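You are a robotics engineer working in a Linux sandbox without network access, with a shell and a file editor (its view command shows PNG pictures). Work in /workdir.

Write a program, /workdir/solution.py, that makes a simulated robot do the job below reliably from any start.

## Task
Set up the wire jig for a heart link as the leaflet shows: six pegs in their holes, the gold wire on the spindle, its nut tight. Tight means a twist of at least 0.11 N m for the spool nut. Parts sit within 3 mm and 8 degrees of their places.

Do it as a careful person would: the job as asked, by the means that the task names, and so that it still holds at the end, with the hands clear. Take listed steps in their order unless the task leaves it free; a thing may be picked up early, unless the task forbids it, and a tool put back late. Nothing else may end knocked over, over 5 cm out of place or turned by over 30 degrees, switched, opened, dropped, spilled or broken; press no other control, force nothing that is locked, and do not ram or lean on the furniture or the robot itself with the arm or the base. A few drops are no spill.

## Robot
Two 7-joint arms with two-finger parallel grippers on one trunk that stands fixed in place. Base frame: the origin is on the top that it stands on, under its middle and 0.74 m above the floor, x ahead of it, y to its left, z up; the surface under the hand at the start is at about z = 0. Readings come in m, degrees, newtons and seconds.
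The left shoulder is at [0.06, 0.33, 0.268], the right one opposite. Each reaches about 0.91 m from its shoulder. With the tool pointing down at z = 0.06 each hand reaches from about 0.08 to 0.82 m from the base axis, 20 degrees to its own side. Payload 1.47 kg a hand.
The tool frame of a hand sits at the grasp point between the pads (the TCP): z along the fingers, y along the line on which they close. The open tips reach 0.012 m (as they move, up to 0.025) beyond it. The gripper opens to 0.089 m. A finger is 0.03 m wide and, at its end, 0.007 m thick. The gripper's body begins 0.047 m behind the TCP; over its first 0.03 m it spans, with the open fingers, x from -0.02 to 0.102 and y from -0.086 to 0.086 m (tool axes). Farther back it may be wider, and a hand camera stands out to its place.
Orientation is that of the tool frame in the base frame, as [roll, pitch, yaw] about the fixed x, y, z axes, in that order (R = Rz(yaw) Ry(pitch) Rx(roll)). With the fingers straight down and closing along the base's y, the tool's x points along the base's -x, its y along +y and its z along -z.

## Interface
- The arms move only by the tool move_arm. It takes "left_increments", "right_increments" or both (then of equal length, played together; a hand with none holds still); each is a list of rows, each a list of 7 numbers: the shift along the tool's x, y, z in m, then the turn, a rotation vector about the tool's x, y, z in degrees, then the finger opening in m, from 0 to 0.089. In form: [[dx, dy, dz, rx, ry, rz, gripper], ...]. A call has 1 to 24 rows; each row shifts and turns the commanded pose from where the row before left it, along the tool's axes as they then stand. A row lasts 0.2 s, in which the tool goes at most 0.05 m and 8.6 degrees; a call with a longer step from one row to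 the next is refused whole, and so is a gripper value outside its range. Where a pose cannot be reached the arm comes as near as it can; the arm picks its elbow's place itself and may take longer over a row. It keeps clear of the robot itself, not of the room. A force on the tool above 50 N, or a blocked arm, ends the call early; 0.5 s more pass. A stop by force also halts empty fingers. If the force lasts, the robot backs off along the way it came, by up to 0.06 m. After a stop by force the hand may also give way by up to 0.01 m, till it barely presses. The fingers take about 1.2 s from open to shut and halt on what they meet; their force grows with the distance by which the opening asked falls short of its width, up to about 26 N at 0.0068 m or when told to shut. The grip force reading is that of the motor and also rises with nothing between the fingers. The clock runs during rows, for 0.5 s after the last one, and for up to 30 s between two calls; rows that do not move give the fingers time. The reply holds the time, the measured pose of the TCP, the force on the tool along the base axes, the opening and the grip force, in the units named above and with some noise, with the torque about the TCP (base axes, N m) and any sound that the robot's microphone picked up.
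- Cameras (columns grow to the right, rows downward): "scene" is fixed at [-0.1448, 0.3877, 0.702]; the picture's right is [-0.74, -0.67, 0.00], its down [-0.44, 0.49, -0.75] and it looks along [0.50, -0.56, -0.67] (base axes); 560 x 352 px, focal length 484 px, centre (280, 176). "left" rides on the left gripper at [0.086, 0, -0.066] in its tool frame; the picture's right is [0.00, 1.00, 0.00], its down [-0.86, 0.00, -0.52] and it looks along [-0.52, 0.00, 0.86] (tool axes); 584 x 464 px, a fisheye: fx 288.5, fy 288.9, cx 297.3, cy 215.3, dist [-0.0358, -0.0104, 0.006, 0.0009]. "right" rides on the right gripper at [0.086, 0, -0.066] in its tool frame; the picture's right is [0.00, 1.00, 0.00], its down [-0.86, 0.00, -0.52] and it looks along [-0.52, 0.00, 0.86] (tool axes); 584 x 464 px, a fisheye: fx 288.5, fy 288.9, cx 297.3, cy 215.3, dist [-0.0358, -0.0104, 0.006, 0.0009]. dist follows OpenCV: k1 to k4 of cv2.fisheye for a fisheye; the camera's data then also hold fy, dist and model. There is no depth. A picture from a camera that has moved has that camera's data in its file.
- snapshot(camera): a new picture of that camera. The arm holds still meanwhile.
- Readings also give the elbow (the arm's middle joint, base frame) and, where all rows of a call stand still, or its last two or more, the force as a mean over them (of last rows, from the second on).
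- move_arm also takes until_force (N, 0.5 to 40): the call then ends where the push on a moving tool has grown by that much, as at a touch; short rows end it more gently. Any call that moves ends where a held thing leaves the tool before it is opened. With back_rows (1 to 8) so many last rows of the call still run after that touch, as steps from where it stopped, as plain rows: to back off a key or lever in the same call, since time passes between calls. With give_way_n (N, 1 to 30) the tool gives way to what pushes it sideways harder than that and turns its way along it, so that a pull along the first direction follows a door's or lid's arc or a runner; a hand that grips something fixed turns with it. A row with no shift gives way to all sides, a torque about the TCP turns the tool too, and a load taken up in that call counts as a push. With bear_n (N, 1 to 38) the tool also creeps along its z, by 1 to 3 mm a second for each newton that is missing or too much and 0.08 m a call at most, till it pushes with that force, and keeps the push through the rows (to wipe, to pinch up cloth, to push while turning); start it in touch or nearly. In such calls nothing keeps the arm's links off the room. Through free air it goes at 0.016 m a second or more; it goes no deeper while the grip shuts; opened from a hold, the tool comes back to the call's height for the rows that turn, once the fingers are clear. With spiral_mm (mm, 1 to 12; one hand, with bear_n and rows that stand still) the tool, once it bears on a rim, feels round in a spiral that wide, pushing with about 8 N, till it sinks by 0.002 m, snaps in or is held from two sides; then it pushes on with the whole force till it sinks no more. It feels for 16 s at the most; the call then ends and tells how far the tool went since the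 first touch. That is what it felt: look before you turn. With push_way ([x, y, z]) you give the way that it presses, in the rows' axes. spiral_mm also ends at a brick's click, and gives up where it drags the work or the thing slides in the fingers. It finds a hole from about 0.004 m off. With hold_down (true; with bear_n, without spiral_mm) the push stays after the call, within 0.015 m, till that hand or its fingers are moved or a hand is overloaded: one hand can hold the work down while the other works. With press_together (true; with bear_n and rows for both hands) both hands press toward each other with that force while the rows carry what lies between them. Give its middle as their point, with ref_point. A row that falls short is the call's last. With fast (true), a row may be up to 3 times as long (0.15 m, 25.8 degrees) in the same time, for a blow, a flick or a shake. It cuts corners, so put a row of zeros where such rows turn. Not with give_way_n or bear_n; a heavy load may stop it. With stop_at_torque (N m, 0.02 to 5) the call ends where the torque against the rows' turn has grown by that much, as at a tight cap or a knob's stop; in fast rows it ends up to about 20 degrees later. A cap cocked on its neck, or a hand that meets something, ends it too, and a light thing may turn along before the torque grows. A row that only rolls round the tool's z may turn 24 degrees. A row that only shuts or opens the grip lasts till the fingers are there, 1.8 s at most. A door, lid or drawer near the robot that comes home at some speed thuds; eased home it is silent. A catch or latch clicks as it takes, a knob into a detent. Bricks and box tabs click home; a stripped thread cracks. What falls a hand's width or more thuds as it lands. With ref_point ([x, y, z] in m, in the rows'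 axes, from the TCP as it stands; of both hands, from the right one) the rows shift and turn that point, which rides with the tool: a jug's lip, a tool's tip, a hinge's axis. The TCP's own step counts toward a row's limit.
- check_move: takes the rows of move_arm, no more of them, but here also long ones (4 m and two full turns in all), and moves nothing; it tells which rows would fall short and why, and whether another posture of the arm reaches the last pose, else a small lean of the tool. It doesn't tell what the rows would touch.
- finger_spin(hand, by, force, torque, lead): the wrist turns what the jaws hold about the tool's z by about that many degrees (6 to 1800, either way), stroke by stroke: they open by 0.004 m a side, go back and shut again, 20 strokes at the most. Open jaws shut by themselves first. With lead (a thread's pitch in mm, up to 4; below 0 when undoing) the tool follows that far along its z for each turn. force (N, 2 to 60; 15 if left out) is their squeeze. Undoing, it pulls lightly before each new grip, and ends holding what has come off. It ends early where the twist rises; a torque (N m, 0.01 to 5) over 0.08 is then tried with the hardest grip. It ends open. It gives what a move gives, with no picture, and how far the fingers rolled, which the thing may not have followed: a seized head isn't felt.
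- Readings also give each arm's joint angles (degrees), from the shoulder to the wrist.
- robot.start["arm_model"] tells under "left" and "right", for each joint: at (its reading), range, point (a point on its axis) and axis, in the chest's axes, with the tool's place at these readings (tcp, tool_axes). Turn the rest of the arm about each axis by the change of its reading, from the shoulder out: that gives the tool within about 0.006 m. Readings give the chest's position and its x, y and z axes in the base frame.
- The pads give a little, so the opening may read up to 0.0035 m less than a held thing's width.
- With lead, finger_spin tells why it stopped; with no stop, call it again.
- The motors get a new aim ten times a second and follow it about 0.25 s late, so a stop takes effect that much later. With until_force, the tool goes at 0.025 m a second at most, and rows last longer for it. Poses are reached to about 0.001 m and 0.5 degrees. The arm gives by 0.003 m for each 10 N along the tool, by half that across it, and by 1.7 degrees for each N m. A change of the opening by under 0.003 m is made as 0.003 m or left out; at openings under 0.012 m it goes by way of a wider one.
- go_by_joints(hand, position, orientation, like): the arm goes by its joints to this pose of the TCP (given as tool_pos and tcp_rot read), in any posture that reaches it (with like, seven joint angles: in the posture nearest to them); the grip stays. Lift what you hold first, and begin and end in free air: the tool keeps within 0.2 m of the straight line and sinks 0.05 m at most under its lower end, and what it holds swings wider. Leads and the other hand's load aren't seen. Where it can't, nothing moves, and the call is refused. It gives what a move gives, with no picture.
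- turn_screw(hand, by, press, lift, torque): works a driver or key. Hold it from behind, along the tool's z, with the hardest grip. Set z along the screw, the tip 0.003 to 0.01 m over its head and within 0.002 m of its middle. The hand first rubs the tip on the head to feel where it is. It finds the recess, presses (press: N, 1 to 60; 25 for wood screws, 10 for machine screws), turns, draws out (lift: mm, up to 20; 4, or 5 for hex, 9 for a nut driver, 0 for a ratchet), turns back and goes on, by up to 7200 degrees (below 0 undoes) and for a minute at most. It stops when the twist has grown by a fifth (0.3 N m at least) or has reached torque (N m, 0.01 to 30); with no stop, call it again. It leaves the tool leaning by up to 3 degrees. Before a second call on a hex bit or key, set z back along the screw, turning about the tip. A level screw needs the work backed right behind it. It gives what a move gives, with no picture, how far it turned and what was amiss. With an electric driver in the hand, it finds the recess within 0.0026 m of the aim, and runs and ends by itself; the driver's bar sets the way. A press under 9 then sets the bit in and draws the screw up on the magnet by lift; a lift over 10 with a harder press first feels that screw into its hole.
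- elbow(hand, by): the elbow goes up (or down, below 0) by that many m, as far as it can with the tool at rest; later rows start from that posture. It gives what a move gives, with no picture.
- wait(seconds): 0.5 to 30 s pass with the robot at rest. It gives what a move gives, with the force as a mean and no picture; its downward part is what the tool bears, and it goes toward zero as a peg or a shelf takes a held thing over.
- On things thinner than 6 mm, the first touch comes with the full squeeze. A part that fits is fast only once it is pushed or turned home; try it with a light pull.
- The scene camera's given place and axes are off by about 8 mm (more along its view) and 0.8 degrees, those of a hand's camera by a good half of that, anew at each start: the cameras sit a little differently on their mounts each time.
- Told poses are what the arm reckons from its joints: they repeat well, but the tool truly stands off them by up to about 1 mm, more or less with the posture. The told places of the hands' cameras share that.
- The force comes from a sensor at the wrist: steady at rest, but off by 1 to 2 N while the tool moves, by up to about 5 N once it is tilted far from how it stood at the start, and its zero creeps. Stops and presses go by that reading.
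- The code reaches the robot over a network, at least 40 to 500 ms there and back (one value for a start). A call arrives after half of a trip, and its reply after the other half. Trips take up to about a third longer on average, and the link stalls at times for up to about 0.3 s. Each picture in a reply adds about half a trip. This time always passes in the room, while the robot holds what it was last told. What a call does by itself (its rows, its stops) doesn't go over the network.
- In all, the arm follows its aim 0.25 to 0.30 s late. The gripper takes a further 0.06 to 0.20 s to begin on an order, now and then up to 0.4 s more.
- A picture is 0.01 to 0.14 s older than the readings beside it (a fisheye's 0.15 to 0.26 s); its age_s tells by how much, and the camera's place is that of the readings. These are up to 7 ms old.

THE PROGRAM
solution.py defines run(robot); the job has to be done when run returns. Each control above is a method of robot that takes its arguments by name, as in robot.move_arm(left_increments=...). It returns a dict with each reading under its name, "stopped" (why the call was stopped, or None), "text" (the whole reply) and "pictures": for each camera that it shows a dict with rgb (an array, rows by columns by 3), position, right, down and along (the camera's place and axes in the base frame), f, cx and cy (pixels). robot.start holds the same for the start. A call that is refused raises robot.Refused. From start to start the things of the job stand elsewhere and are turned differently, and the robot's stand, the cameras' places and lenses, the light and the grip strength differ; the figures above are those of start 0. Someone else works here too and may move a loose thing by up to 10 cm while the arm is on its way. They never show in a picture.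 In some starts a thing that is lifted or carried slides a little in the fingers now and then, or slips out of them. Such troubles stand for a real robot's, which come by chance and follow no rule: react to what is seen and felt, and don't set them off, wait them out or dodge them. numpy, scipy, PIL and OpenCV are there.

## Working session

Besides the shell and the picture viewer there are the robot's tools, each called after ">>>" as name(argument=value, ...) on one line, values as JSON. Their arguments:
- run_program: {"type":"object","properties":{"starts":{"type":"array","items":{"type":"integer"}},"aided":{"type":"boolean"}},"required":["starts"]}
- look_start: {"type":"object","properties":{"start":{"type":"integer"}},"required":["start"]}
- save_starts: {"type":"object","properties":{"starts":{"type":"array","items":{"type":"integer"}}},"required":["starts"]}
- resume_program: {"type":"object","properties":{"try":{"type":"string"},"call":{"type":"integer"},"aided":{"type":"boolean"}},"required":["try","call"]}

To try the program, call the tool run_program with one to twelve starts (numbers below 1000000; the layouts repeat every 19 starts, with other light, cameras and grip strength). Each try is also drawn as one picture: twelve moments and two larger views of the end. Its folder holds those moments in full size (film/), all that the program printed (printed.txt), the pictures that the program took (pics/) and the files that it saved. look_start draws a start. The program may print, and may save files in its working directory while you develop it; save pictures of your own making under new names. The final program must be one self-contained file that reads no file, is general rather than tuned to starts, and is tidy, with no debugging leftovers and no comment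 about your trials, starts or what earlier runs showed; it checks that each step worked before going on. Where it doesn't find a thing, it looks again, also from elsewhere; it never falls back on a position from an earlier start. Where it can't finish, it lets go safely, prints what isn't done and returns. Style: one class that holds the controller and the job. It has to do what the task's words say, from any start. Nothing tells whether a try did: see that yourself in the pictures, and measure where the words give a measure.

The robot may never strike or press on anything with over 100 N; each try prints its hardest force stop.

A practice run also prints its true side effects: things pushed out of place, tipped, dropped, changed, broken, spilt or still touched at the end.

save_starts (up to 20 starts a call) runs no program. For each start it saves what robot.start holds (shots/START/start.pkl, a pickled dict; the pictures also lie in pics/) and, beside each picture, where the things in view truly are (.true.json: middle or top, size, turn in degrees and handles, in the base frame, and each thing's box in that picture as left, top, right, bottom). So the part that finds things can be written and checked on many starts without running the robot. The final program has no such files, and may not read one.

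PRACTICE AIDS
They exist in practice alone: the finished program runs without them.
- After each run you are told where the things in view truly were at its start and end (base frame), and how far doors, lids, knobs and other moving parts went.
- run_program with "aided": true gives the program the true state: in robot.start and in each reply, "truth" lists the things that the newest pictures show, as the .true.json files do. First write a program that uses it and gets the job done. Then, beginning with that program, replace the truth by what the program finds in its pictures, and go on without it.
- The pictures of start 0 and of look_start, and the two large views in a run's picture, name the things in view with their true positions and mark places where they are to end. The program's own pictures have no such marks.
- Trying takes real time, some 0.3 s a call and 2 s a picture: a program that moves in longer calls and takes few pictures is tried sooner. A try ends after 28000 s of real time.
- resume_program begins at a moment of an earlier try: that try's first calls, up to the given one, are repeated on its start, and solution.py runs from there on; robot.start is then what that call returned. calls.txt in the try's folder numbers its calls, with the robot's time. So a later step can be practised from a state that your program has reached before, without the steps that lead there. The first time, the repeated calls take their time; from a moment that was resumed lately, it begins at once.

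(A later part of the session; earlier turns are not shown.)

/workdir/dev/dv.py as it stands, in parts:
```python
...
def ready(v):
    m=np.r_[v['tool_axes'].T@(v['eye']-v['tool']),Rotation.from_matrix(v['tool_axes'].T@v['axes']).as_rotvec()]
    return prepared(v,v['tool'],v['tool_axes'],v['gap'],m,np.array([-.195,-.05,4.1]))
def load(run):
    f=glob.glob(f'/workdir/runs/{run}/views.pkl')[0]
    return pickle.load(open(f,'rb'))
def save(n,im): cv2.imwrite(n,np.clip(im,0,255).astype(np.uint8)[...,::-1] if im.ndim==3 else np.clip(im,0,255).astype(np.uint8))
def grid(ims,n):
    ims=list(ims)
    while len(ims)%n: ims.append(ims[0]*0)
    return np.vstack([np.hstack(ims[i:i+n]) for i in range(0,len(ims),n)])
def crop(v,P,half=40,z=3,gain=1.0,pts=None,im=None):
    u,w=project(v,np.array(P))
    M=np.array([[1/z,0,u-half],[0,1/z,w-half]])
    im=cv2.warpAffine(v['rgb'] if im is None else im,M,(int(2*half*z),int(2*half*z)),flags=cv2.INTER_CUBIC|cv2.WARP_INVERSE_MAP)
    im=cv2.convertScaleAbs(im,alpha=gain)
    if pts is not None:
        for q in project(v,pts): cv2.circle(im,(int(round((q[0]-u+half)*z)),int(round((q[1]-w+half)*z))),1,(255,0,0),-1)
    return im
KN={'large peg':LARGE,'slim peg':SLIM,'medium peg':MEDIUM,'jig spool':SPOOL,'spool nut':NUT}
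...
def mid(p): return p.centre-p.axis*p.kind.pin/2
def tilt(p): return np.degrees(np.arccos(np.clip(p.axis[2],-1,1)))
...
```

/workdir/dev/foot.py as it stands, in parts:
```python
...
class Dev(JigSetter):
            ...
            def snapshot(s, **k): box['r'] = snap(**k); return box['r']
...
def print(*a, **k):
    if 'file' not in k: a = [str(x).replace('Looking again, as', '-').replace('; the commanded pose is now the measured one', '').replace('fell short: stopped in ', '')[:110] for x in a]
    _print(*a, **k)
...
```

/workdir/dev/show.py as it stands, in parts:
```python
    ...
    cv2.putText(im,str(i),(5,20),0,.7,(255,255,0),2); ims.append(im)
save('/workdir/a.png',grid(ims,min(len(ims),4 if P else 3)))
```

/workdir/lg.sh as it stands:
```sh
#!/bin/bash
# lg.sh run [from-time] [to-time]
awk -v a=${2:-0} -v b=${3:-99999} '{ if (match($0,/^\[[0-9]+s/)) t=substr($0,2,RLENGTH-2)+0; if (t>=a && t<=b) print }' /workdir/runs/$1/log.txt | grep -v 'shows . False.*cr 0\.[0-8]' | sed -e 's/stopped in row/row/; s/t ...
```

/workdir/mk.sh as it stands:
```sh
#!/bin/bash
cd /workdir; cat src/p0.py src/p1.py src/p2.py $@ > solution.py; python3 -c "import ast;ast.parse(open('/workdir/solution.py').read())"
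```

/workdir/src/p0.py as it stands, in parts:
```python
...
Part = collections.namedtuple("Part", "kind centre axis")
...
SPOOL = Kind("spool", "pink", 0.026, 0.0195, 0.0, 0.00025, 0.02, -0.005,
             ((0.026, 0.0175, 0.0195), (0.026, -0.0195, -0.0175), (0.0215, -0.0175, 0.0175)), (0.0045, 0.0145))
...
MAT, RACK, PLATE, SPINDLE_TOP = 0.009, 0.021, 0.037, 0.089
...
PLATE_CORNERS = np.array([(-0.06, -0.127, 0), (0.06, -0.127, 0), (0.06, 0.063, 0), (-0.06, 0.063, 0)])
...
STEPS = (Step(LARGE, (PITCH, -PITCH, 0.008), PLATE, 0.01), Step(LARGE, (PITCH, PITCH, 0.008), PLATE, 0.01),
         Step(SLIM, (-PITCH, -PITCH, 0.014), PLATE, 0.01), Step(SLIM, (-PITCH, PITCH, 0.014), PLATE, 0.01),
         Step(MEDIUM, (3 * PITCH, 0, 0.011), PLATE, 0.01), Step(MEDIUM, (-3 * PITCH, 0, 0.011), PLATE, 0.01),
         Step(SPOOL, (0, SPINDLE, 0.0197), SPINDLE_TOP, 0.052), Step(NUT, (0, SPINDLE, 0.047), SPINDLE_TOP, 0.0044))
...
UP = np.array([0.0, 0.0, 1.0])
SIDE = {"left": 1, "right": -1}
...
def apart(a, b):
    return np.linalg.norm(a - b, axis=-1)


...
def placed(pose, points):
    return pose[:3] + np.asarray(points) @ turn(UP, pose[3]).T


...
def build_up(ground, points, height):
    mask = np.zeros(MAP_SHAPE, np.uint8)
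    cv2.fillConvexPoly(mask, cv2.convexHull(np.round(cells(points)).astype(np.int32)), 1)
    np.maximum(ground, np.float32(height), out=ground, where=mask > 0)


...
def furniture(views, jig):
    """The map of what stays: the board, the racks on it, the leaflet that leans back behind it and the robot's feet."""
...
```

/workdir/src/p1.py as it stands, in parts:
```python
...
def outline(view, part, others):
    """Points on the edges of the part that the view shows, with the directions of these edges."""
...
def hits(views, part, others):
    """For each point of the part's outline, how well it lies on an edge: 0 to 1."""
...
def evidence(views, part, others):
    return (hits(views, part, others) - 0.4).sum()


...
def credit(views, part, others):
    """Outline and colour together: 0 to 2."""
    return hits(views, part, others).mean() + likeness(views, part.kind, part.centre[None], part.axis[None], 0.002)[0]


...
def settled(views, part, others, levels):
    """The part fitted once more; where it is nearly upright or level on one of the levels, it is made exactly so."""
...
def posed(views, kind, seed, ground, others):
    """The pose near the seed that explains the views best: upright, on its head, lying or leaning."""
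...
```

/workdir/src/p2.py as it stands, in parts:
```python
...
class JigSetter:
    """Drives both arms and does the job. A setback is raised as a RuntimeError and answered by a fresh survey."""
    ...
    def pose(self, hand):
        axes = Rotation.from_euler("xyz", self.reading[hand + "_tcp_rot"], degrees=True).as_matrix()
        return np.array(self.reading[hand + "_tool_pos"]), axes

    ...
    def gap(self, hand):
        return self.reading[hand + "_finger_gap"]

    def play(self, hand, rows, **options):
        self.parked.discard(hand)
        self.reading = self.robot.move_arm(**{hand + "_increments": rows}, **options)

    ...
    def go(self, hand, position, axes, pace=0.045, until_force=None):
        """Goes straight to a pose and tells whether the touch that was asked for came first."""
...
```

```bash
cd /workdir && ./lg.sh 011_start0 1126 | grep -v 'no reach' | head; echo ---3; ./lg.sh 011_start3 140 | grep -v '^ [a-z]* [a-z]* \[' | awk 'NR<28 || /SETB|survey|STEP/'; echo ---4; ./lg.sh 011_start4 250 | grep -v 'no reach' | cut -c1-140
```

```text
[1126s v144] plan spool nut [154.2 -336.9 16.5] t0 err[2.2 -0.9 -0.5] tt0 -> move right rho 184 lean -30 gap 43
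[1149s v145] plan spool nut [153.4 -336.1 16.4] t0 err[1.4 -0.1 -0.6] tt0 -> move right rho 183 lean -30 gap 43
[1165s v146] close right spool nut [153.6 -335.9 16.4] t0 err[1.6 0.1 -0.6] tt0 gap 27.9 local [0.8 -0.3 25.9]
[1166s v146] SETBACK RuntimeError('the right arm fell short: out of reach')
---3
[148s v22] plan large peg [393.2 166.3 27.] t0 err[0.2 0.3 0.] tt0 -> seat left rho 101 lean 0 gap 38
[153s v23] plan large peg [393. 165.8 26.9] t0 err[0. -0.2 -0.1] tt0 -> seat left rho 101 lean 0 gap 38
[164s v24] close left large peg [392.9 165.7 26.8] t0 err[-0.1 -0.3 -0.2] tt0 gap 21.6 local [0.1 0.2 20.6]
[171s v25] in_hand d [0.3 -0. -0.] ang 0.5 cr 1.45 foot 79.6 err[-0.5 -0.2 -0.4] tt1 jig [285.1 2.1 36.7 -0.] 47
[175s v26] in_hand d [-0. 0. -0.] ang 0.9 cr 1.27 foot 42.4 err[-0.6 -0.7 -0.6] tt1 jig [284.7 1.8 36.7 -0.] 35
[182s v26] stop left [299.5 -12.3 65.3] [-0.2, 0.1, 0.5] row 7 (left hand): touch
[183s v27] in_hand d [-0.5 0. 0.4] ang 2.1 cr 1.11 foot 26.3 err[0.4 -0.5 -0.6] tt1 jig [284.7 1.8 36.7 -0.] 32
[188s v28] shows 0 True [-0.2 0. 0.4] t 0 cr 1.43
[188s v28] STEP 1 large peg
[193s v29] plan large peg [394.7 87.1 27.] t0 err[-0.3 -0.9 -0.] tt0 -> seat left rho 111 lean 0 gap 38
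[199s v30] plan large peg [394.8 87.7 26.9] t0 err[-0.2 -0.3 -0.1] tt0 -> seat left rho 111 lean 0 gap 38
[212s v31] close left large peg [394.7 87.5 26.9] t0 err[-0.3 -0.5 -0.1] tt0 gap 21.6 local [0.2 0. 21.8]
[217s v32] in_hand d [9.5 0. -8.4] ang 36.2 cr 1.41 foot 88.4 err[-0.2 -7.1 9.1] tt1 jig [285.2 1.8 36.6 -0.1] 39
[224s v32] stop left [299.3 31. 70.1] [-0.1, 0.1, -0.1] row 15 (left hand): touch
[226s v33] in_hand d [0. 0. -0.] ang 36.2 cr 1.56 foot 47.0 err[-0. 0.2 12.] tt36 jig [285. 1.9 36.6 -0.1] 26
[229s v33] stop left [299.2 31.8 65.8] [0.1, 1.8, 1.6] row 2 (left hand): touch
[230s v34] in_hand d [-0.6 0. -0.] ang 36.3 cr 1.43 foot 42.4 err[0.3 0.5 8.4] tt47 jig [285. 1.9 36.6 -0.1] 26
[232s v35] in_hand d [0.8 0. 0.] ang 36.4 cr 1.32 foot 40.9 err[-0.3 -0.1 2.9] tt47 jig [285.1 1.8 36.5 0.] 26
[236s v35] stop left [299.3 31.6 66.] [-0.3, 0.0, -0.7] row 8 (left hand): touch
[237s v36] in_hand d [0. 0. -0.] ang 36.5 cr 1.27 foot 37.3 err[0.1 0.3 3.3] tt47 jig [285.1 1.8 36.5 0.] 26
[239s v37] in_hand d [-0. 0. -0.] ang 36.6 cr 1.33 foot 41.3 err[-0.2 0.1 2.3] tt47 jig [285. 1.7 36.6 0.1] 26
[244s v37] stop left [299.3 30.7 66.] [0.0, -0.1, -0.9] row 6 (left hand): touch
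[245s v38] in_hand d [0. 0. -0.] ang 36.7 cr 1.37 foot 36.4 err[-0.1 0.5 2.5] tt47 jig [285. 1.7 36.6 0.1] 26
[247s v39] in_hand d [-0.1 0. -0.] ang 36.8 cr 1.41 foot 41.1 err[-0.3 0.9 2.1] tt47 jig [285.1 2. 36.5 0.] 26
[250s v39] stop left [299.1 31.1 66.] [-0.7, 0.3, -0.6] row 8 (left hand): touch
[251s v40] in_hand d [-0.1 -0. -0.] ang 37.0 cr 1.37 foot 36.6 err[0.3 1. 2.6] tt48 jig [285.1 2. 36.5 0.] 26
[254s v41] in_hand d [0. 0. -0.] ang 37.1 cr 1.44 foot 41.6 err[-0.5 0.8 2.6] tt48 jig [284.9 1.9 36.7 0.] 26
[266s v44] SETBACK RuntimeError("the large peg doesn't go on")
[341s v54] survey {'thorough': False} cpu 23 done [0] jig [284.8 2. 36. -0.]
[341s v54] STEP 1 large peg
[407s v61] STEP 2 slim peg
[452s v68] STEP 3 slim peg
[484s v71] SETBACK RuntimeError('the left arm fell short: row 13 (left hand): the held thing left the tool; the commanded pose is now the measured one')
[573s v87] survey {'thorough': True} cpu 21 done [0, 1, 2] jig [285.1 2. 35.9 -0.]
[573s v87] STEP 3 slim peg
[573s v87] SETBACK RuntimeError('no slim peg is seen')
[649s v97] survey {'thorough': False} cpu 18 done [0, 1, 2] jig [285. 2.2 35.8 0.]
[649s v97] STEP 3 slim peg
[649s v97] SETBACK RuntimeError('no slim peg is seen')
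---4
[258s v31] close left large peg [290.9 274.7 26.9] t0 err[-0.1 -0.3 -0.1] tt0 gap 21.8 local [-0.2 0.1 20.3]
[266s v32] in_hand d [-0.2 -0. 0.] ang -0.0 cr 1.27 foot 80.3 err[-0.2 0.1 0.3] tt0 jig [284.9 102.3 37. 0.1] 42
[271s v33] in_hand d [0.2 0. 0.] ang 0.1 cr 1.26 foot 43.6 err[0.7 -0.2 -0.4] tt0 jig [285.1 102.1 36.9 0.1] 29
[278s v33] stop left [298.7 116. 65.3] [0.6, 0.2, 0.1] row 7 (left hand): touch
[280s v34] in_hand d [-2.5 0. 2.2] ang 2.4 cr 1.06 foot 24.8 err[-0. 2.8 -2.2] tt1 jig [285.1 102.1 36.9 0.1] 29
[285s v35] shows 1 True [0. -0.3 0.2] t 1 cr 1.36
[285s v35] STEP 2 slim peg
[292s v36] plan slim peg [239.2 369.8 35.] t0 err[-0.8 -0.2 -0.] tt0 -> seat left rho 46 lean 20 gap 24
[302s v37] plan slim peg [240.1 370. 35.] t0 err[0.1 -0. -0.] tt0 -> seat left rho 46 lean 20 gap 24
[316s v38] close left slim peg [240.1 369.9 35.] t0 err[0.1 -0.1 -0.] tt0 gap 8.2 local [-1.7 0.2 27.6]
[328s v39] in_hand d [0.4 -0. -0.] ang 19.7 cr 1.35 foot 71.4 err[0.2 1. 0.4] tt0 jig [284.9 102.1 36.8 -0.1] 31
[333s v40] in_hand d [-0. 0. -0.] ang 19.6 cr 1.24 foot 42.4 err[0.3 -0.2 0.5] tt0 jig [284.8 101.8 36.9 -0.1] 28
[341s v40] stop left [265.6 82. 77.5] [0.0, 0.6, 0.4] row 7 (left hand): touch
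[343s v41] in_hand d [0.1 0. -0.] ang 19.7 cr 1.22 foot 27.1 err[0.1 0.2 0.1] tt0 jig [284.8 101.8 36.9 -0.1] 26
[348s v42] shows 2 True [-0.1 -0.1 -0.1] t 0 cr 1.50
[348s v42] STEP 3 slim peg
[355s v43] plan slim peg [319.2 315.1 35.] t0 err[-0.8 0.1 -0.] tt0 -> seat left rho 77 lean 10 gap 24
[361s v44] plan slim peg [319.1 312.4 44.7] t14 err[-0.7 -1.4 9.8] tt0 -> seat left rho 79 lean 0 gap 24
[375s v45] close left slim peg [319.4 312.5 44.6] t14 err[-0.4 -1.3 9.8] tt0 gap 19.9 local [-0.8 0.2 29.]
[375s v45] SETBACK RuntimeError("the fingers didn't close on the slim peg")
[406s v49] shows 0 True [0.6 -0.3 0.5] t 1 cr 1.57
[406s v49] shows 1 True [0.6 0.1 0.4] t 1 cr 1.29
[406s v49] shows 2 True [0.4 -0.5 0.4] t 0 cr 1.59
[441s v55] survey {'thorough': False} cpu 18 done [0, 1, 2] jig [284.6 102.3 35.8 0.1]
 spool [407.2 159. 28.3] t0 err[-0.8 -0. -0.7] tt0
 spool nut [153.7 -141.9 16.5] t0 err[0.7 1.1 -0.5] tt0
 medium peg [372.1 348. 30.] t0 err[-0.9 0. 0.] tt0
 medium peg [393.8 393.6 30.] t0 err[-1.2 -0.4 -0.] tt0
 slim peg [319.4 314.7 35.] t0 err[-0.6 -0.3 -0.] tt0
[441s v55] STEP 3 slim peg
[465s v56] plan slim peg [319.4 314.7 35.] t0 err[-0.6 -0.3 -0.] tt0 -> seat left rho 77 lean 10 gap 24
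[472s v57] plan slim peg [321. 314.7 35.] t180 err[1. -0.3 10.] tt0 -> pass left rho 78 lean 0 gap 24
[486s v58] close left slim peg [321. 315.1 34.9] t180 err[1. 0.1 9.9] tt0 gap 8.2 local [-1. 0.1 27.]
[512s v60] close right slim peg [370.7 -3.1 241.2] t86 err[0.8 5.9 -1.2] tt90 gap 8.2 local [0.6 -0.3 26.3]
[527s v61] in_hand d [-0.1 0. 0.] ang 0.2 cr 1.28 foot 89.8 err[0. -0.4 -6.2] tt176 jig [285.2 101.8 36.9 -0.3] 35
[533s v62] in_hand d [0.6 -0. 0.] ang 0.2 cr 1.38 foot 42.5 err[0.3 -0.3 -5.5] tt176 jig [285.1 101.9 37.1 -0.3] 21
[539s v62] stop right [269.7 116.1 81.7] [0.1, 0.1, 0.5] row 5 (right hand): touch
[540s v63] in_hand d [0.6 0. 0.] ang 0.3 cr 1.36 foot 31.4 err[1.6 0. -5.6] tt176 jig [285.1 101.9 37.1 -0.3] 20
[543s v64] in_hand d [0.1 0. 0.] ang 0.3 cr 1.30 foot 42.4 err[7. -0.4 0.4] tt176 jig [285.1 101.9 37.2 -0.3] 20
[547s v64] stop right [263.6 116.2 81.5] [0.3, 0.1, 0.4] row 7 (right hand): touch
[548s v65] in_hand d [1.1 0. -0.] ang 0.0 cr 1.51 foot 36.9 err[8. -0.1 -0.1] tt176 jig [285.1 101.9 37.2 -0.3] 20
[551s v66] in_hand d [0.6 0. 0.] ang 0.0 cr 1.42 foot 42.3 err[9. 0. 0.3] tt176 jig [285.3 102. 37. -0.3] 24
[555s v66] stop right [262.5 116.5 81.9] [0.2, -0.2, 0.9] row 7 (right hand): touch
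[556s v67] in_hand d [0.3 0. 0.] ang -0.1 cr 1.40 foot 37.5 err[8.9 -0.6 0.6] tt177 jig [285.3 102. 37. -0.3] 20
[559s v68] in_hand d [-0.1 0. 0.] ang 0.0 cr 1.47 foot 41.8 err[8.3 0.3 -0.2] tt177 jig [285.3 102. 36.9 -0.3] 21
[565s v68] stop right [262.6 116. 81.6] [0.0, 0.1, 0.7] row 8 (right hand): touch
[567s v69] in_hand d [0.4 0. 0.] ang 0.0 cr 1.39 foot 36.7 err[8.8 -0.3 -0.3] tt177 jig [285.3 102. 36.9 -0.3] 20
[569s v70] in_hand d [-0.3 0. 0.] ang 0.3 cr 1.43 foot 42.1 err[8.5 -0.5 0.1] tt177 jig [285. 102. 37. -0.3] 22
[576s v70] stop right [262.1 115.9 81.7] [0.1, -0.1, 0.6] row 8 (right hand): touch
[577s v71] in_hand d [0.3 0. 0.] ang 0.3 cr 1.31 foot 37.1 err[8.6 -0.3 0.1] tt176 jig [285. 102. 37. -0.3] 21
[580s v72] in_hand d [-0.2 0. 0.] ang 0.6 cr 1.49 foot 42.1 err[8.5 -0.6 0.1] tt176 jig [285.2 101.8 37. -0.3] 23
[585s v72] stop right [262.1 116.2 81.7] [0.4, -0.5, 0.7] row 8 (right hand): touch
[586s v73] in_hand d [0.4 0. 0.] ang 0.7 cr 1.46 foot 37.1 err[9.2 0.1 0.1] tt176 jig [285.2 101.8 37. -0.3] 20
[587s v73] SETBACK RuntimeError("the slim peg doesn't go on")
```

```bash
cd /workdir/dev && cat > sheet.py <<'E'
from dv import *
# sheet.py half run:idx[,idx]:where ...   where = x,y,z (mm) or 'h' (between the fingers)
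half=int(sys.argv[1]); ims=[]
for a in sys.argv[2:]:
    run,idx,w=a.split(':'); vs=load(run)
    for i in map(int,idx.split(',')):
        v=vs[i]; P=v['tool']+v['tool_axes'][:,2]*.025 if w=='h' else [float(x)/1e3 for x in w.split(',')]
        im=crop(v,P,half,160/half,1.2); cv2.putText(im,f'{run[9:]}:{i}',(5,20),0,.6,(255,255,0),2); ims.append(im)
save('/workdir/a.png',grid(ims,min(len(ims),5)))
E
python3 sheet.py 65 011_start0:24,25,26,29,33,34,36:h 011_start3:31,32,33:h 011_start4:34:h 011_start4:43,44,56,57:320,315,35
```

```text
(no output)
```

View /workdir/a.png

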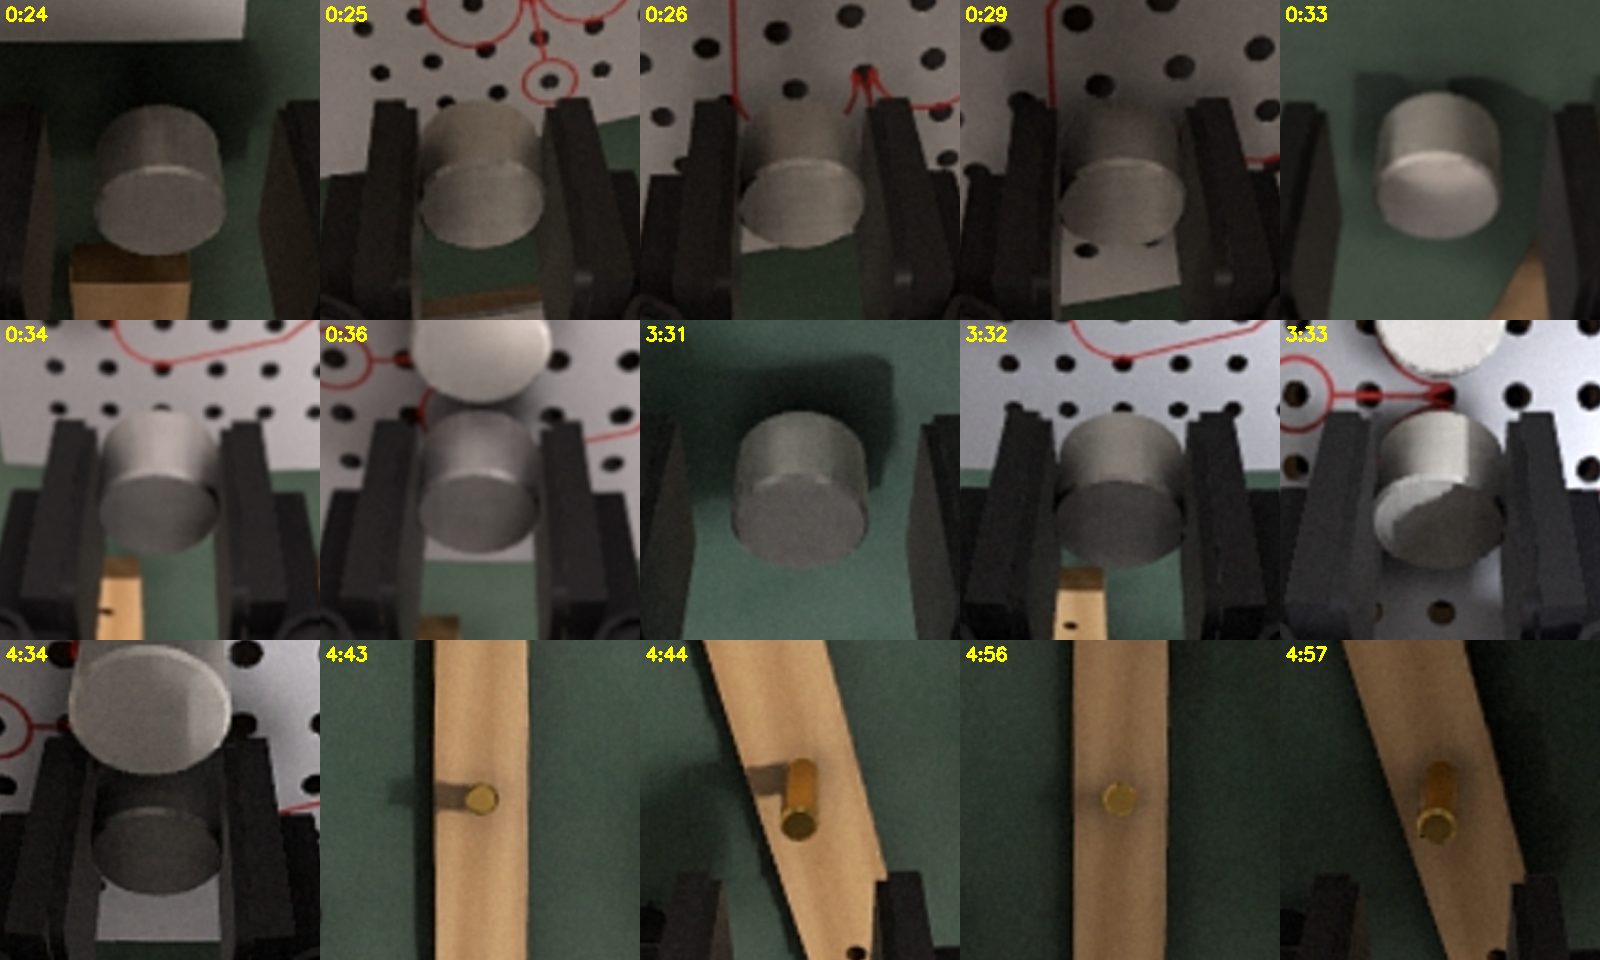

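```bash
cd /workdir/dev && cat > t_slide.py <<'E'
from dv import *
NK={k.name:k for k in KN.values()}
for run in sorted(glob.glob('/workdir/runs/01[0-9]_*')):
    run=run.split('/')[-1]
    if len(sys.argv)>1 and not run.startswith(sys.argv[1]): continue
    vs=load(run); line=''; last=None
    for i,v in enumerate(vs):
        if v['held'] is None or 'seat' not in v['tag']: last=None; continue
        k=NK[v['held'][0]]
        ts=[t for t in v['truth'] if KN.get(t['name']) is k]
        if not ts: continue
        c=v['tool']+v['tool_axes']@v['held'][1]
        t=min(ts,key=lambda t:apart(c,np.array(t['centre'])))
        if last is None:
            h=Part(k,v['held'][1],v['held'][2]); d=(np.array(t['centre'])-v['tool'])@v['tool_axes']-mid(h)
            p=vs[i-1]; t0=min([t for t in p['truth'] if KN.get(t['name']) is k],key=lambda t:apart(p['tool'],np.array(t['centre'])))
            d=((np.array(t['centre'])-v['tool'])@v['tool_axes']-(np.array(t0['centre'])-p['tool'])@p['tool_axes'])*1e3
            if p['hand']==v['hand'] and 'pick_up' in p['tag']:
                line+=f" {k.name[:2]}{i}({d[0]:.1f},{d[2]:.1f} t{t['tilt']})"
        last=1
    print(run[4:],line)
E
python3 t_slide.py; cd ..;  echo ---5; ./lg.sh 011_start5 270 | grep -v 'no reach' | grep -B9 SETBACK| cut -c1-150
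```

```text
start1  la38(0.2,-0.5 t1) la45(0.0,0.4 t2) sl52(0.2,-0.4 t1) me87(0.4,0.1 t9) me94(0.5,-0.7 t1) sp105(0.3,0.9 t0) sp112(-0.3,-0.1 t2)
start2  la25(-0.1,-0.6 t2) la32(0.0,-0.5 t1) sl52(-0.3,0.2 t0)
start0  la25(-0.1,2.0 t1) la34(0.7,1.7 t0) la63(-0.8,-0.2 t5) sl78(-0.8,-0.8 t1) me126(0.2,-0.5 t0) me133(-1.7,-0.1 t0) sp140(-0.3,0.8 t0)
start11  la83(-0.2,-1.0 t2) sl90(0.0,-0.2 t0) sl99(0.5,-0.0 t1) me106(0.4,0.5 t1) me113(-0.3,0.0 t0) sp120(-0.2,0.5 t0) sp127(-1.0,0.4 t0)
start14  la25(1.0,0.2 t0) la32(0.1,-0.0 t0) sl52(-1.4,0.4 t8)
start3  la25(0.2,-0.3 t1) la32(-0.1,-0.1 t1) la58(0.9,-0.3 t0) sl65(0.1,0.4 t1)
start4  la25(0.0,-0.1 t0) la32(0.1,0.3 t0) sl39(-0.5,0.0 t0)
start5  la25(-1.2,-0.3 t1) la32(-0.3,-0.2 t1) sl39(0.3,-0.1 t0) sl46(0.1,-0.3 t0) me63(0.4,-0.2 t1) me70(-0.0,-0.4 t2) sp77(0.0,0.6 t19)
start7  la25(0.0,0.0 t0) sl56(-0.7,0.1 t0) sl63(-0.6,-0.5 t0) me74(-0.4,-0.4 t1) me81(-0.2,-0.1 t1) sp88(-0.0,0.7 t0)
start8  la25(-0.7,0.1 t0)
---5
[294s v42] STEP 3 slim peg
[300s v43] plan slim peg [289.7 220.1 35.] t180 err[-0.3 0.1 10.] tt0 -> pass left rho 101 lean 0 gap 24
[307s v44] plan slim peg [290. 220.2 35.] t0 err[0. 0.2 -0.] tt0 -> seat left rho 85 lean 10 gap 24
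[319s v45] close left slim peg [290. 220.2 35.] t0 err[-0. 0.2 -0.] tt0 gap 8.0 local [-0.2 0. 27.]
[328s v46] in_hand d [0.3 -0. -0.] ang 9.5 cr 1.24 foot 69.8 err[0.1 -0. -0.2] tt0 jig [334.9 -48.1 37.3 0.1] 32
[332s v47] in_hand d [0.2 0. -0.] ang 9.4 cr 1.42 foot 42.7 err[0.6 0. -0.3] tt0 jig [335. -47.9 37. 0.1] 23
[338s v47] stop left [315.7 -34.3 77.7] [0.6, -0.1, 0.3] row 7 (left hand): touch
[339s v48] in_hand d [0.2 0. -0.] ang 9.2 cr 1.35 foot 27.2 err[0.5 -0. 0.2] tt2 jig [335. -47.9 37. 0.1] 19
[343s v49] shows 3 False [-0.6 0.2 0.2] t 0 cr 1.08
[343s v49] SETBACK RuntimeError("the slim peg isn't seen in its place")
--
[511s v73] STEP 6 spool
[519s v74] plan spool [463. -179.9 28.6] t0 err[-0. 0.1 -0.4] tt0 -> seat right rho 280 lean 0 gap 68
[525s v75] plan spool [466. -184.8 34.5] t19 err[3. -4.8 5.5] tt0 -> seat right rho 280 lean 0 gap 68
[536s v76] close right spool [465.7 -184.7 34.4] t19 err[2.7 -4.7 5.4] tt0 gap 50.0 local [0.5 0.1 24.5]
[542s v77] in_hand d [0.3 0. 0.] ang 18.0 cr 1.40 foot 109.0 err[0.4 -6.8 3.9] tt19 jig [335.4 -47.7 36.9 -0.1] 29
[544s v77] stop right [335.4 -150.4 140.] [-0.5, 0.2, 0.7] row 4 (right hand): touch
[545s v78] in_hand d [0.1 0. -0.] ang 17.6 cr 1.40 foot 97.3 err[0.4 -6.9 4.] tt18 jig [335.3 -47.9 36.7 -0.1] 29
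[554s v78] stop right [334.9 -151.3 112.9] [-1.5, -1.3, 4.1] row 13 (right hand): touch
[555s v79] in_hand d [-1.7 0. -1.9] ang 19.3 cr 1.00 foot 71.1 err[0.1 -7.2 -18.6] tt8 jig [335.3 -47.9 36.7 -0.1] 27
[560s v80] SETBACK RuntimeError("the spool isn't seen in its place")
[584s v84] shows 0 True [-0.2 0.1 -0.2] t 1 cr 1.53
[584s v84] shows 1 True [-0. 0.3 -0.5] t 1 cr 1.38
[584s v84] shows 2 True [-0.2 -0.3 0.3] t 1 cr 1.40
[584s v84] shows 3 True [-0.1 0.1 0.3] t 1 cr 1.41
[584s v84] shows 4 True [0.3 -0.1 0.] t 1 cr 1.63
[584s v84] shows 5 True [0.5 -0.4 0.1] t 3 cr 1.44
[652s v96] survey {'thorough': True} cpu 16 done [0, 1, 2, 3, 4, 5] jig [334.9 -47.9 36.7 -0.1]
 spool nut [192.7 -324.5 12.5] t50 err[0.7 0.5 0.5] tt49
[652s v96] STEP 6 spool
[652s v96] SETBACK RuntimeError('no spool is seen')
[690s v100] shows 0 True [-0.4 0.2 -0.2] t 1 cr 1.53
[690s v100] shows 1 True [-0.3 0.3 -0.2] t 1 cr 1.55
[690s v100] shows 2 True [-0.2 -0.2 0.3] t 1 cr 1.35
[690s v100] shows 3 True [-0.4 0. 0.3] t 1 cr 1.47
[690s v100] shows 4 True [0.1 -0. 0.1] t 2 cr 1.57
[690s v100] shows 5 True [0.3 -0.4 0.2] t 2 cr 1.51
[722s v106] survey {'thorough': False} cpu 13 done [0, 1, 2, 3, 4, 5] jig [335.2 -48. 36.7 -0.1]
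 spool nut [193.2 -324.4 13.4] t51 err[1.2 0.6 1.4] tt49
[722s v106] STEP 6 spool
[722s v106] SETBACK RuntimeError('no spool is seen')
```

```bash
cd /workdir/dev && cat > mkbench.py <<'E'
from dv import *
NK={k.name:k for k in KN.values()}
cases=[]
for run in sorted(glob.glob('/workdir/runs/01[0-9]_*')):
    run=run.split('/')[-1]; vs=load(run); fl=None
    for i,v in enumerate(vs[:-1]):
        if 'look_down_on' in v['tag'] and vs[i+1]['tag'].endswith('pick_up/look_from') and v['truth']:
            j=max(n for n in range(i) if 'survey/sweep' in vs[n]['tag'] or 'survey/<listcomp>' in vs[n]['tag'])
            if fl is None or fl[0]!=j:
                V=[ready(w) for w in vs[j-5:j+1]]; g,_=furniture(V,v['jig']); build_up(g,placed(v['jig'],PLATE_CORNERS),PLATE); fl=(j,(g*1000).round().clip(0,255).astype(np.uint8))
            w=vs[i+1]; aim=w['tool']+w['tool_axes'][:,2]*.065
            L=[Part(NK[n],c,a) for n,c,a in v['loose']]; p=min(L,key=lambda p:apart(p.centre[:2],aim[:2]))
            ts=[t for t in w['truth'] if KN.get(t['name']) is p.kind]
            t=min(ts,key=lambda t:apart(p.centre,np.array(t['centre']))) if ts else None
            others=[q for q in L if q is not p]+[Part(STEPS[s].kind,placed(v['jig'],STEPS[s].place),UP) for s in v['done']]
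            ser=lambda q:(q.kind.name,q.centre,q.axis)
            cases.append(dict(name=f'{run}:{i}',views=[v,w],prior=ser(p),others=[ser(q) for q in others],truth=t,floor=fl[1]))
pickle.dump(cases,open('bench.pkl','wb')); print(len(cases))
E
python3 mkbench.py; cat >> dv.py <<'E'
NK={k.name:k for k in KN.values()}
def des(q): return Part(NK[q[0]],q[1],q[2])
def overlay(v,p,others,half=45,size=320):
    return crop(v,p.centre,half,size/2/half,1.25,outline(v,p,others)[0])
E
cat > t_bench.py <<'E'
from dv import *
ims=[];bad=0;E=[];t0=time.time()
for c in pickle.load(open('bench.pkl','rb')):
    V=[ready(v) for v in c['views']]; p=des(c['prior']); O=[des(q) for q in c['others']]; t=c['truth']; g=c['floor'].astype('f')/1000
    q=posed(V,p.kind,p.centre,g,O); e=(mid(q)-t['centre'])*1e3
    if np.linalg.norm(e)>2.5 or abs(tilt(q)-t['tilt'])>6:
        r=settled(V,Part(p.kind,np.array(t['centre'])+UP*p.kind.pin/2,UP) if t['tilt']==0 else p,O,[MAT,RACK,PLATE])
        print(c['name'],p.kind.name,e.round(1),round(tilt(q)),t['tilt'],'ev %.1f true %.1f'%(evidence(V,q,O),evidence(V,r,O)),'cr %.2f true %.2f'%(credit(V,q,O),credit(V,r,O)),len(hits(V,q,O)),len(hits(V,r,O)),((mid(r)-t['centre'])*1e3).round(1))
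        ims+=[overlay(v,x,O,55 if p.kind is SPOOL else 35,240) for x in (q,r) for v in V]
    else: E.append(e)
print(len(E),np.std(E,axis=0),time.time()-t0)
if ims: save('/workdir/a.png',grid(ims,8))
E
python3 t_bench.py
```

```text
72
010_start2:73 slim peg [ -81.8 -303.1  -33. ] 90 0 ev 14.9 true -0.4 cr 1.36 true 0.00 68 1 [0. 0. 0.]
010_start2:113 slim peg [ -86.9 -300.6  -33. ] 90 0 ev 1.9 true -0.4 cr 1.19 true 0.00 78 1 [0. 0. 0.]
011_start0:57 large peg [ 0.4 -0.4  1.8] 53 46 ev 55.3 true 57.4 cr 1.78 true 1.79 144 146 [ 0.4 -0.3  1.3]
011_start14:49 slim peg [0.7 0.7 8.4] 8 0 ev 18.5 true 11.3 cr 1.49 true 1.50 110 107 [ 0.9  0.7 -0. ]
011_start4:43 slim peg [-0.7 -1.4  9.8] 14 0 ev 20.4 true 13.3 cr 1.45 true 1.52 110 107 [-0.2 -0.6  0. ]
011_start4:56 slim peg [ 1.  -0.3 10. ] 180 0 ev 13.2 true -0.2 cr 1.46 true 1.36 147 110 [ 0.2  0.7 -0. ]
011_start5:74 spool [ 3.  -4.8  5.5] 19 0 ev 38.3 true 169.0 cr 1.38 true 1.91 369 333 [ 0.1  0.2 -0.5]
65 [0.4617 0.3892 0.1887] 45.44487905502319Traceback (most recent call last):
  File "/workdir/dev/t_bench.py", line 12, in <module>
    if ims: save('/workdir/a.png',grid(ims,8))
                                  ~~~~^^^^^^^
  File "/workdir/dev/dv.py", line 14, in grid
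    return np.vstack([np.hstack(ims[i:i+n]) for i in range(0,len(ims),n)])
                      ~~~~~~~~~^^^^^^^^^^^^
    return _nx.concatenate(arrs, 1, dtype=dtype, casting=casting)
           ~~~~~~~~~~~~~~~^^^^^^^^^^^^^^^^^^^^^^^^^^^^^^^^^^^^^^^
ValueError: all the input array dimensions except for the concatenation axis must match exactly, but along dimension 0, the array at index 0 has size 239 and the array at index 4 has size 240
```

View /workdir/a.png

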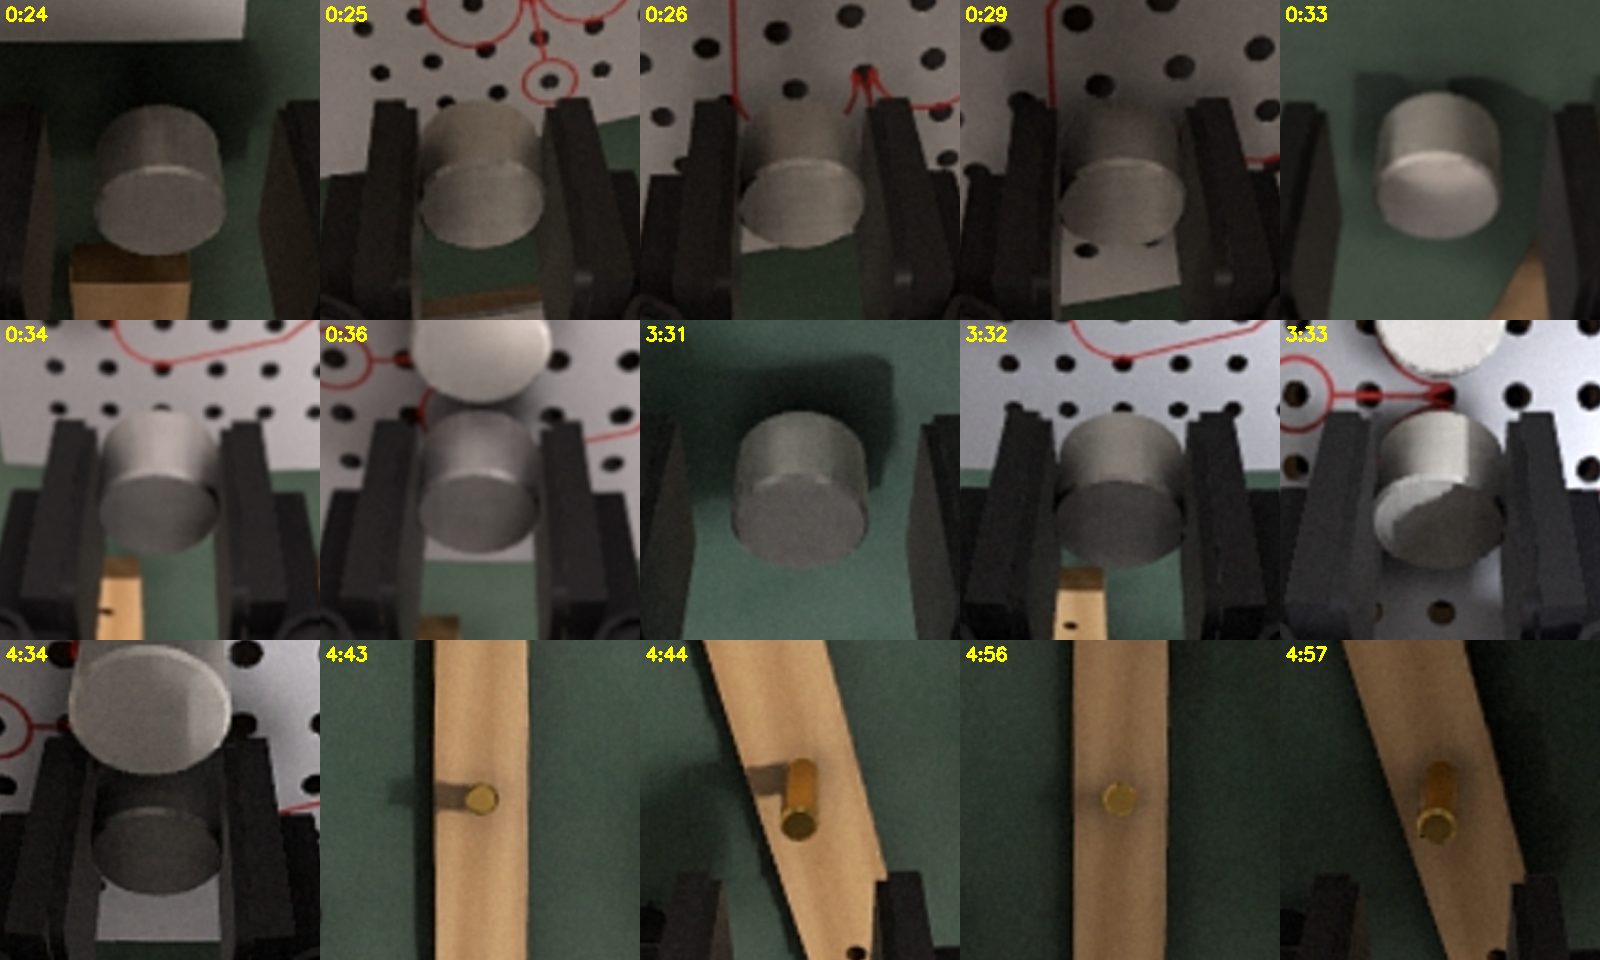

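```bash
cd /workdir/dev && sed -i 's/(int(2\*half\*z),int(2\*half\*z))/(round(2*half*z),round(2*half*z))/' dv.py && sed -i 's/^for c in pickle.load(open(.bench.pkl.,.rb.)):/for c in pickle.load(open("bench.pkl","rb")):\n    if len(sys.argv)>1 and not any(a in c["name"] for a in sys.argv[1:]): continue/' t_bench.py && python3 t_bench.py 14:49 4:43 4:56 5:74 t0:57 2:73
```

```text
010_start2:73 slim peg [ -81.8 -303.1  -33. ] 90 0 ev 14.9 true -0.4 cr 1.36 true 0.00 68 1 [0. 0. 0.]
011_start0:57 large peg [ 0.4 -0.4  1.8] 53 46 ev 55.3 true 57.4 cr 1.78 true 1.79 144 146 [ 0.4 -0.3  1.3]
011_start14:49 slim peg [0.7 0.7 8.4] 8 0 ev 18.5 true 11.3 cr 1.49 true 1.50 110 107 [ 0.9  0.7 -0. ]
011_start4:43 slim peg [-0.7 -1.4  9.8] 14 0 ev 20.4 true 13.3 cr 1.45 true 1.52 110 107 [-0.2 -0.6  0. ]
011_start4:56 slim peg [ 1.  -0.3 10. ] 180 0 ev 13.2 true -0.2 cr 1.46 true 1.36 147 110 [ 0.2  0.7 -0. ]
011_start5:74 spool [ 3.  -4.8  5.5] 19 0 ev 38.3 true 169.0 cr 1.38 true 1.91 369 333 [ 0.1  0.2 -0.5]
0 nan 4.6536545753479
numpy/_core/_methods.py:222: RuntimeWarning: Degrees of freedom <= 0 for slice
  ret = _var(a, axis=axis, dtype=dtype, out=out, ddof=ddof,
numpy/_core/_methods.py:180: RuntimeWarning: invalid value encountered in divide
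  arrmean = um.true_divide(arrmean, div, out=arrmean,
numpy/_core/_methods.py:214: RuntimeWarning: invalid value encountered in scalar divide
  ret = ret.dtype.type(ret / rcount)
```

View /workdir/a.png

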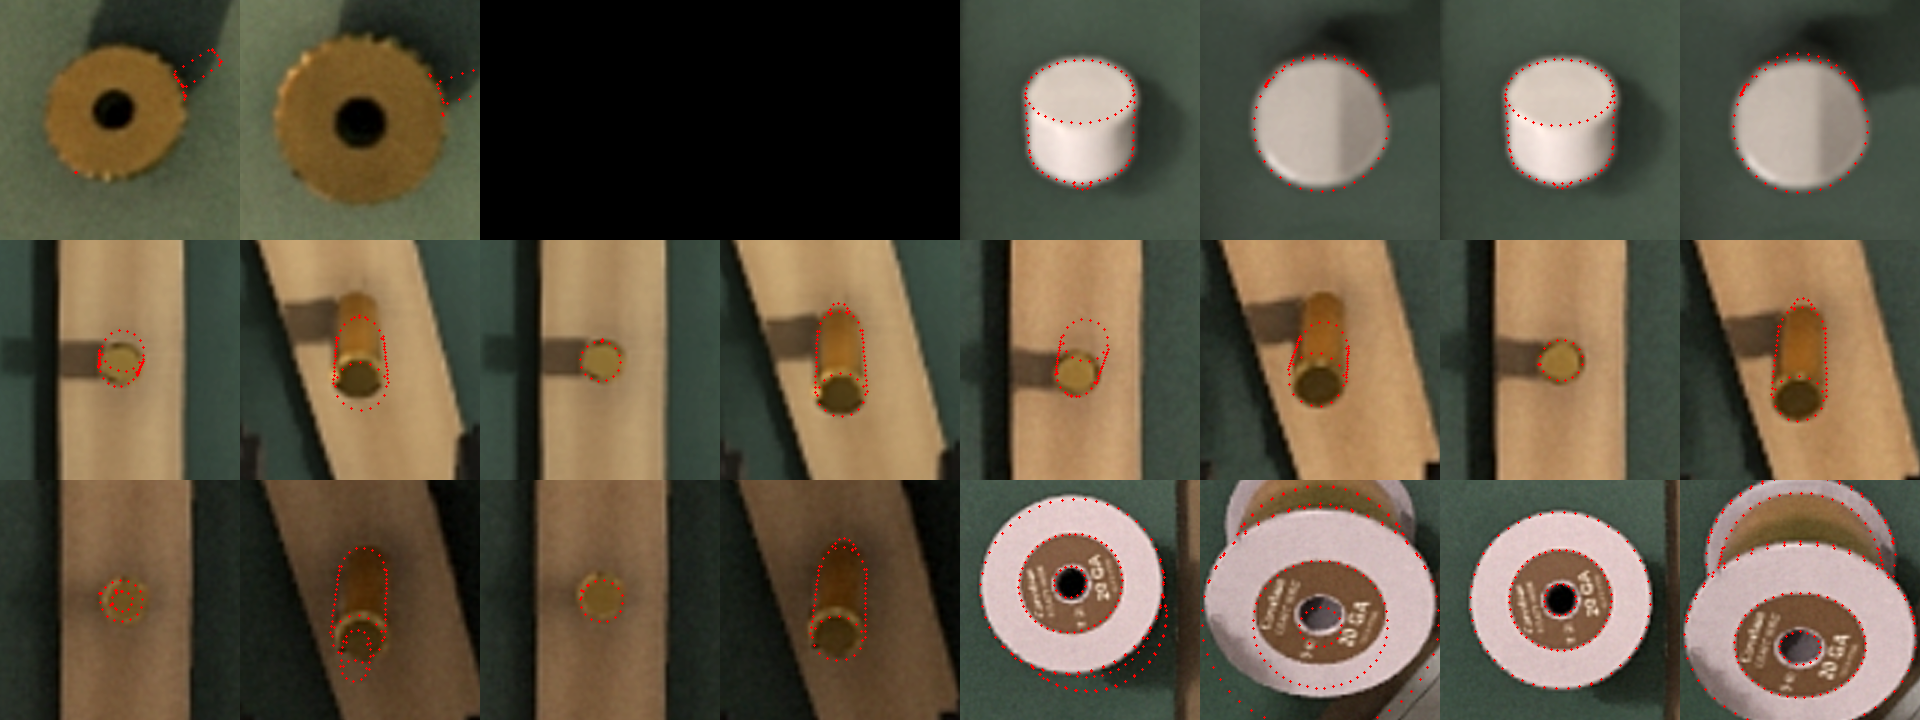

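```bash
cd /workdir && awk '$2>=258 && $2<=263' runs/011_start0/calls.txt; cat > dev/exp.py <<'E'

np.set_printoptions(precision=1, suppress=True, linewidth=200)
def run(robot):
    j=JigSetter(robot); h='right'; j.opening[h]=0.
    j.reading=robot.wait(seconds=.5); p0,R=j.pose(h); print(p0*1e3)
    for off in ((0,0),(.0025,0),(0,-.003),(-.002,.002)):
        j.go(h,p0+(*off,.004),R,.004); j.go(h,p0+(*off,-.004),R,.0008,until_force=3)
        t=j.reading['time']; p1=j.pose(h)[0]
        j.play(h,[[0]*7]*4,bear_n=8,spiral_mm=4)
        print(off,(p1-p0)*1e3,(j.pose(h)[0]-p0)*1e3,'dt %.1f'%(j.reading['time']-t),j.reading['stopped'],j.reading[h+'_ft_force'],j.reading['text'].split('time:')[0][:300])
        print([(t['centre'],t['tilt'],t['yaw']) for t in robot.snapshot(camera=h)['truth'] if t['name'] in('large peg','wire jig')])
        j.go(h,np.r_[j.pose(h)[0][:2],p0[2]+.004],R,.004)
E
./mk.sh dev/exp.py
```

```text
165 259.0 s move_arm
166 260.1 s wait
167 260.3 s snapshot
168 261.3 s move_arm
169 262.5 s wait
170 262.6 s snapshot
```

>>> resume_program(try="011_start0", call=166, aided=true)

```text
start 0: the program ran to its end; ended at 300 s after 21 calls; force stops 0; side effects: wj lobe1 is still touched; picture: runs/012_start0/film.png
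truly, at the start (base frame, m): large peg middle [0.235, 0.001, 0.022], turned -156.0 degrees; large peg middle [0.417, -0.067, 0.022], turned -140.0 degrees; slim peg middle [0.32, 0.115, 0.03], turned -90.0 degrees; slim peg middle [0.24, 0.17, 0.03], turned -90.0 degrees; medium peg middle [0.364, 0.159, 0.025], turned 45.0 degrees; medium peg middle [0.357, 0.104, 0.025], turned -18.0 degrees; jig spool middle [0.331, -0.279, 0.029], turned -52.0 degrees; spool nut middle [0.152, -0.336, 0.017], turned 31.0 degrees; wire jig middle [0.285, -0.13, 0.049], turned -90.0 degrees; leaflet middle [0.569, -0.152, 0.133], turned -91.0 degrees; work board middle [0.3, -0.13, 0.011], turned -90.0 degrees
truly, at the end (base frame, m): large peg middle [0.299, -0.112, 0.04], turned 101.0 degrees; large peg middle [0.299, -0.084, 0.054], turned 27.0 degrees; slim peg middle [0.32, 0.115, 0.03], turned -90.0 degrees; slim peg middle [0.24, 0.17, 0.03], turned -90.0 degrees; medium peg middle [0.364, 0.159, 0.025], turned 45.0 degrees; medium peg middle [0.357, 0.104, 0.025], turned -18.0 degrees; jig spool middle [0.331, -0.279, 0.029], turned -52.0 degrees; spool nut middle [0.152, -0.336, 0.017], turned 31.0 degrees; wire jig middle [0.285, -0.13, 0.049], turned -90.0 degrees; work board middle [0.3, -0.13, 0.011], turned -90.0 degrees; leaflet middle [0.569, -0.152, 0.133], turned -91.0 degrees
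[300.2 -83.7  78.1]
(0, 0) [-0.7 -0.2 -0.3] [-0.3  0.2 -9.7] dt 2.7 stopped in row 4 (right hand): it sank and bears again, or is held from two sides; the commanded pose is now the measured one [0.4, -0.3, 0.7] 
[([0.299, -0.112, 0.04], 0, 101.0), ([0.299, -0.084, 0.04], 1, 27.0), ([0.285, -0.13, 0.049], 0, -90.0)]
(0.0025, 0) [2.5 0.2 0.2] [ -1.   -0.5 -10.1] dt 8.0 stopped in row 4 (right hand): it sank and bears again, or is held from two sides; the commanded pose is now the measured one [0.7, 1.0, 0.6] 
[([0.299, -0.112, 0.04], 0, 101.0), ([0.299, -0.084, 0.04], 0, 27.0), ([0.285, -0.13, 0.049], 0, -90.0)]
(0, -0.003) [-0.5 -2.8 -0.3] [ -0.8  -0.8 -10.2] dt 3.9 stopped in row 4 (right hand): it sank and bears again, or is held from two sides; the commanded pose is now the measured one [0.1, 0.9, 0.9] 
[([0.299, -0.112, 0.04], 0, 101.0), ([0.299, -0.084, 0.04], 0, 27.0), ([0.285, -0.13, 0.049], 0, -90.0)]
(-0.002, 0.002) [-1.6  2.3 -0.2] [ -0.7  -0.1 -10.1] dt 4.9 stopped in row 4 (right hand): it sank and bears again, or is held from two sides; the commanded pose is now the measured one [0.3, 0.2, 0.6] 
[([0.299, -0.112, 0.04], 0, 101.0), ([0.299, -0.084, 0.04], 0, 27.0), ([0.285, -0.13, 0.049], 0, -90.0)]
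```

```bash
cd /workdir; awk '($2>=464 && $2<=467)||($2>=945&&$2<=948)||($2>=1011&&$2<=1014)' runs/010_start1/calls.txt; cat > dev/exp.py <<'E'

np.set_printoptions(precision=1, suppress=True, linewidth=200)
def run(robot):
    j=JigSetter(robot); j.reading=robot.wait(seconds=.5)
    h=min(SIDE,key=j.gap); j.opening[h]=0.; g=j.gap(h)
    name,push=('slim peg',.01) if g<.01 else ('spool nut',.0044) if g<.03 else ('jig spool',.052)
    p0,R=j.pose(h); print(p0*1e3)
    def spiral(tag):
        t=j.reading['time']; p1=j.pose(h)[0]
        j.play(h,[[0]*7]*2,bear_n=8,spiral_mm=4,push_way=(-UP@R).tolist())
        print(tag,(p1-p0)*1e3,(j.pose(h)[0]-p0)*1e3,'dt %.1f'%(j.reading['time']-t),j.reading['stopped'][28:-45])
        print([(t['centre'],t['tilt'],t['yaw']) for t in robot.snapshot(camera=h)['truth'] if t['name'] in(name,'wire jig')])
    spiral('home')
    for off in ((.0025,0),(0,-.003),(-.002,.002)):
        j.go(h,np.r_[j.pose(h)[0][:2],p0[2]+push+.004],R,.004)
        j.go(h,p0+(*off,push+.004),R,.004); j.go(h,p0+(*off,push-.004),R,.0008,until_force=3)
        spiral(off)
E
./mk.sh dev/exp.py
```

```text
258 464.9 s move_arm
259 466.3 s wait
260 466.6 s snapshot
550 945.7 s move_arm
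551 947.0 s wait
552 947.4 s snapshot
591 1012.2 s move_arm
592 1013.6 s wait
593 1013.9 s snapshot
```

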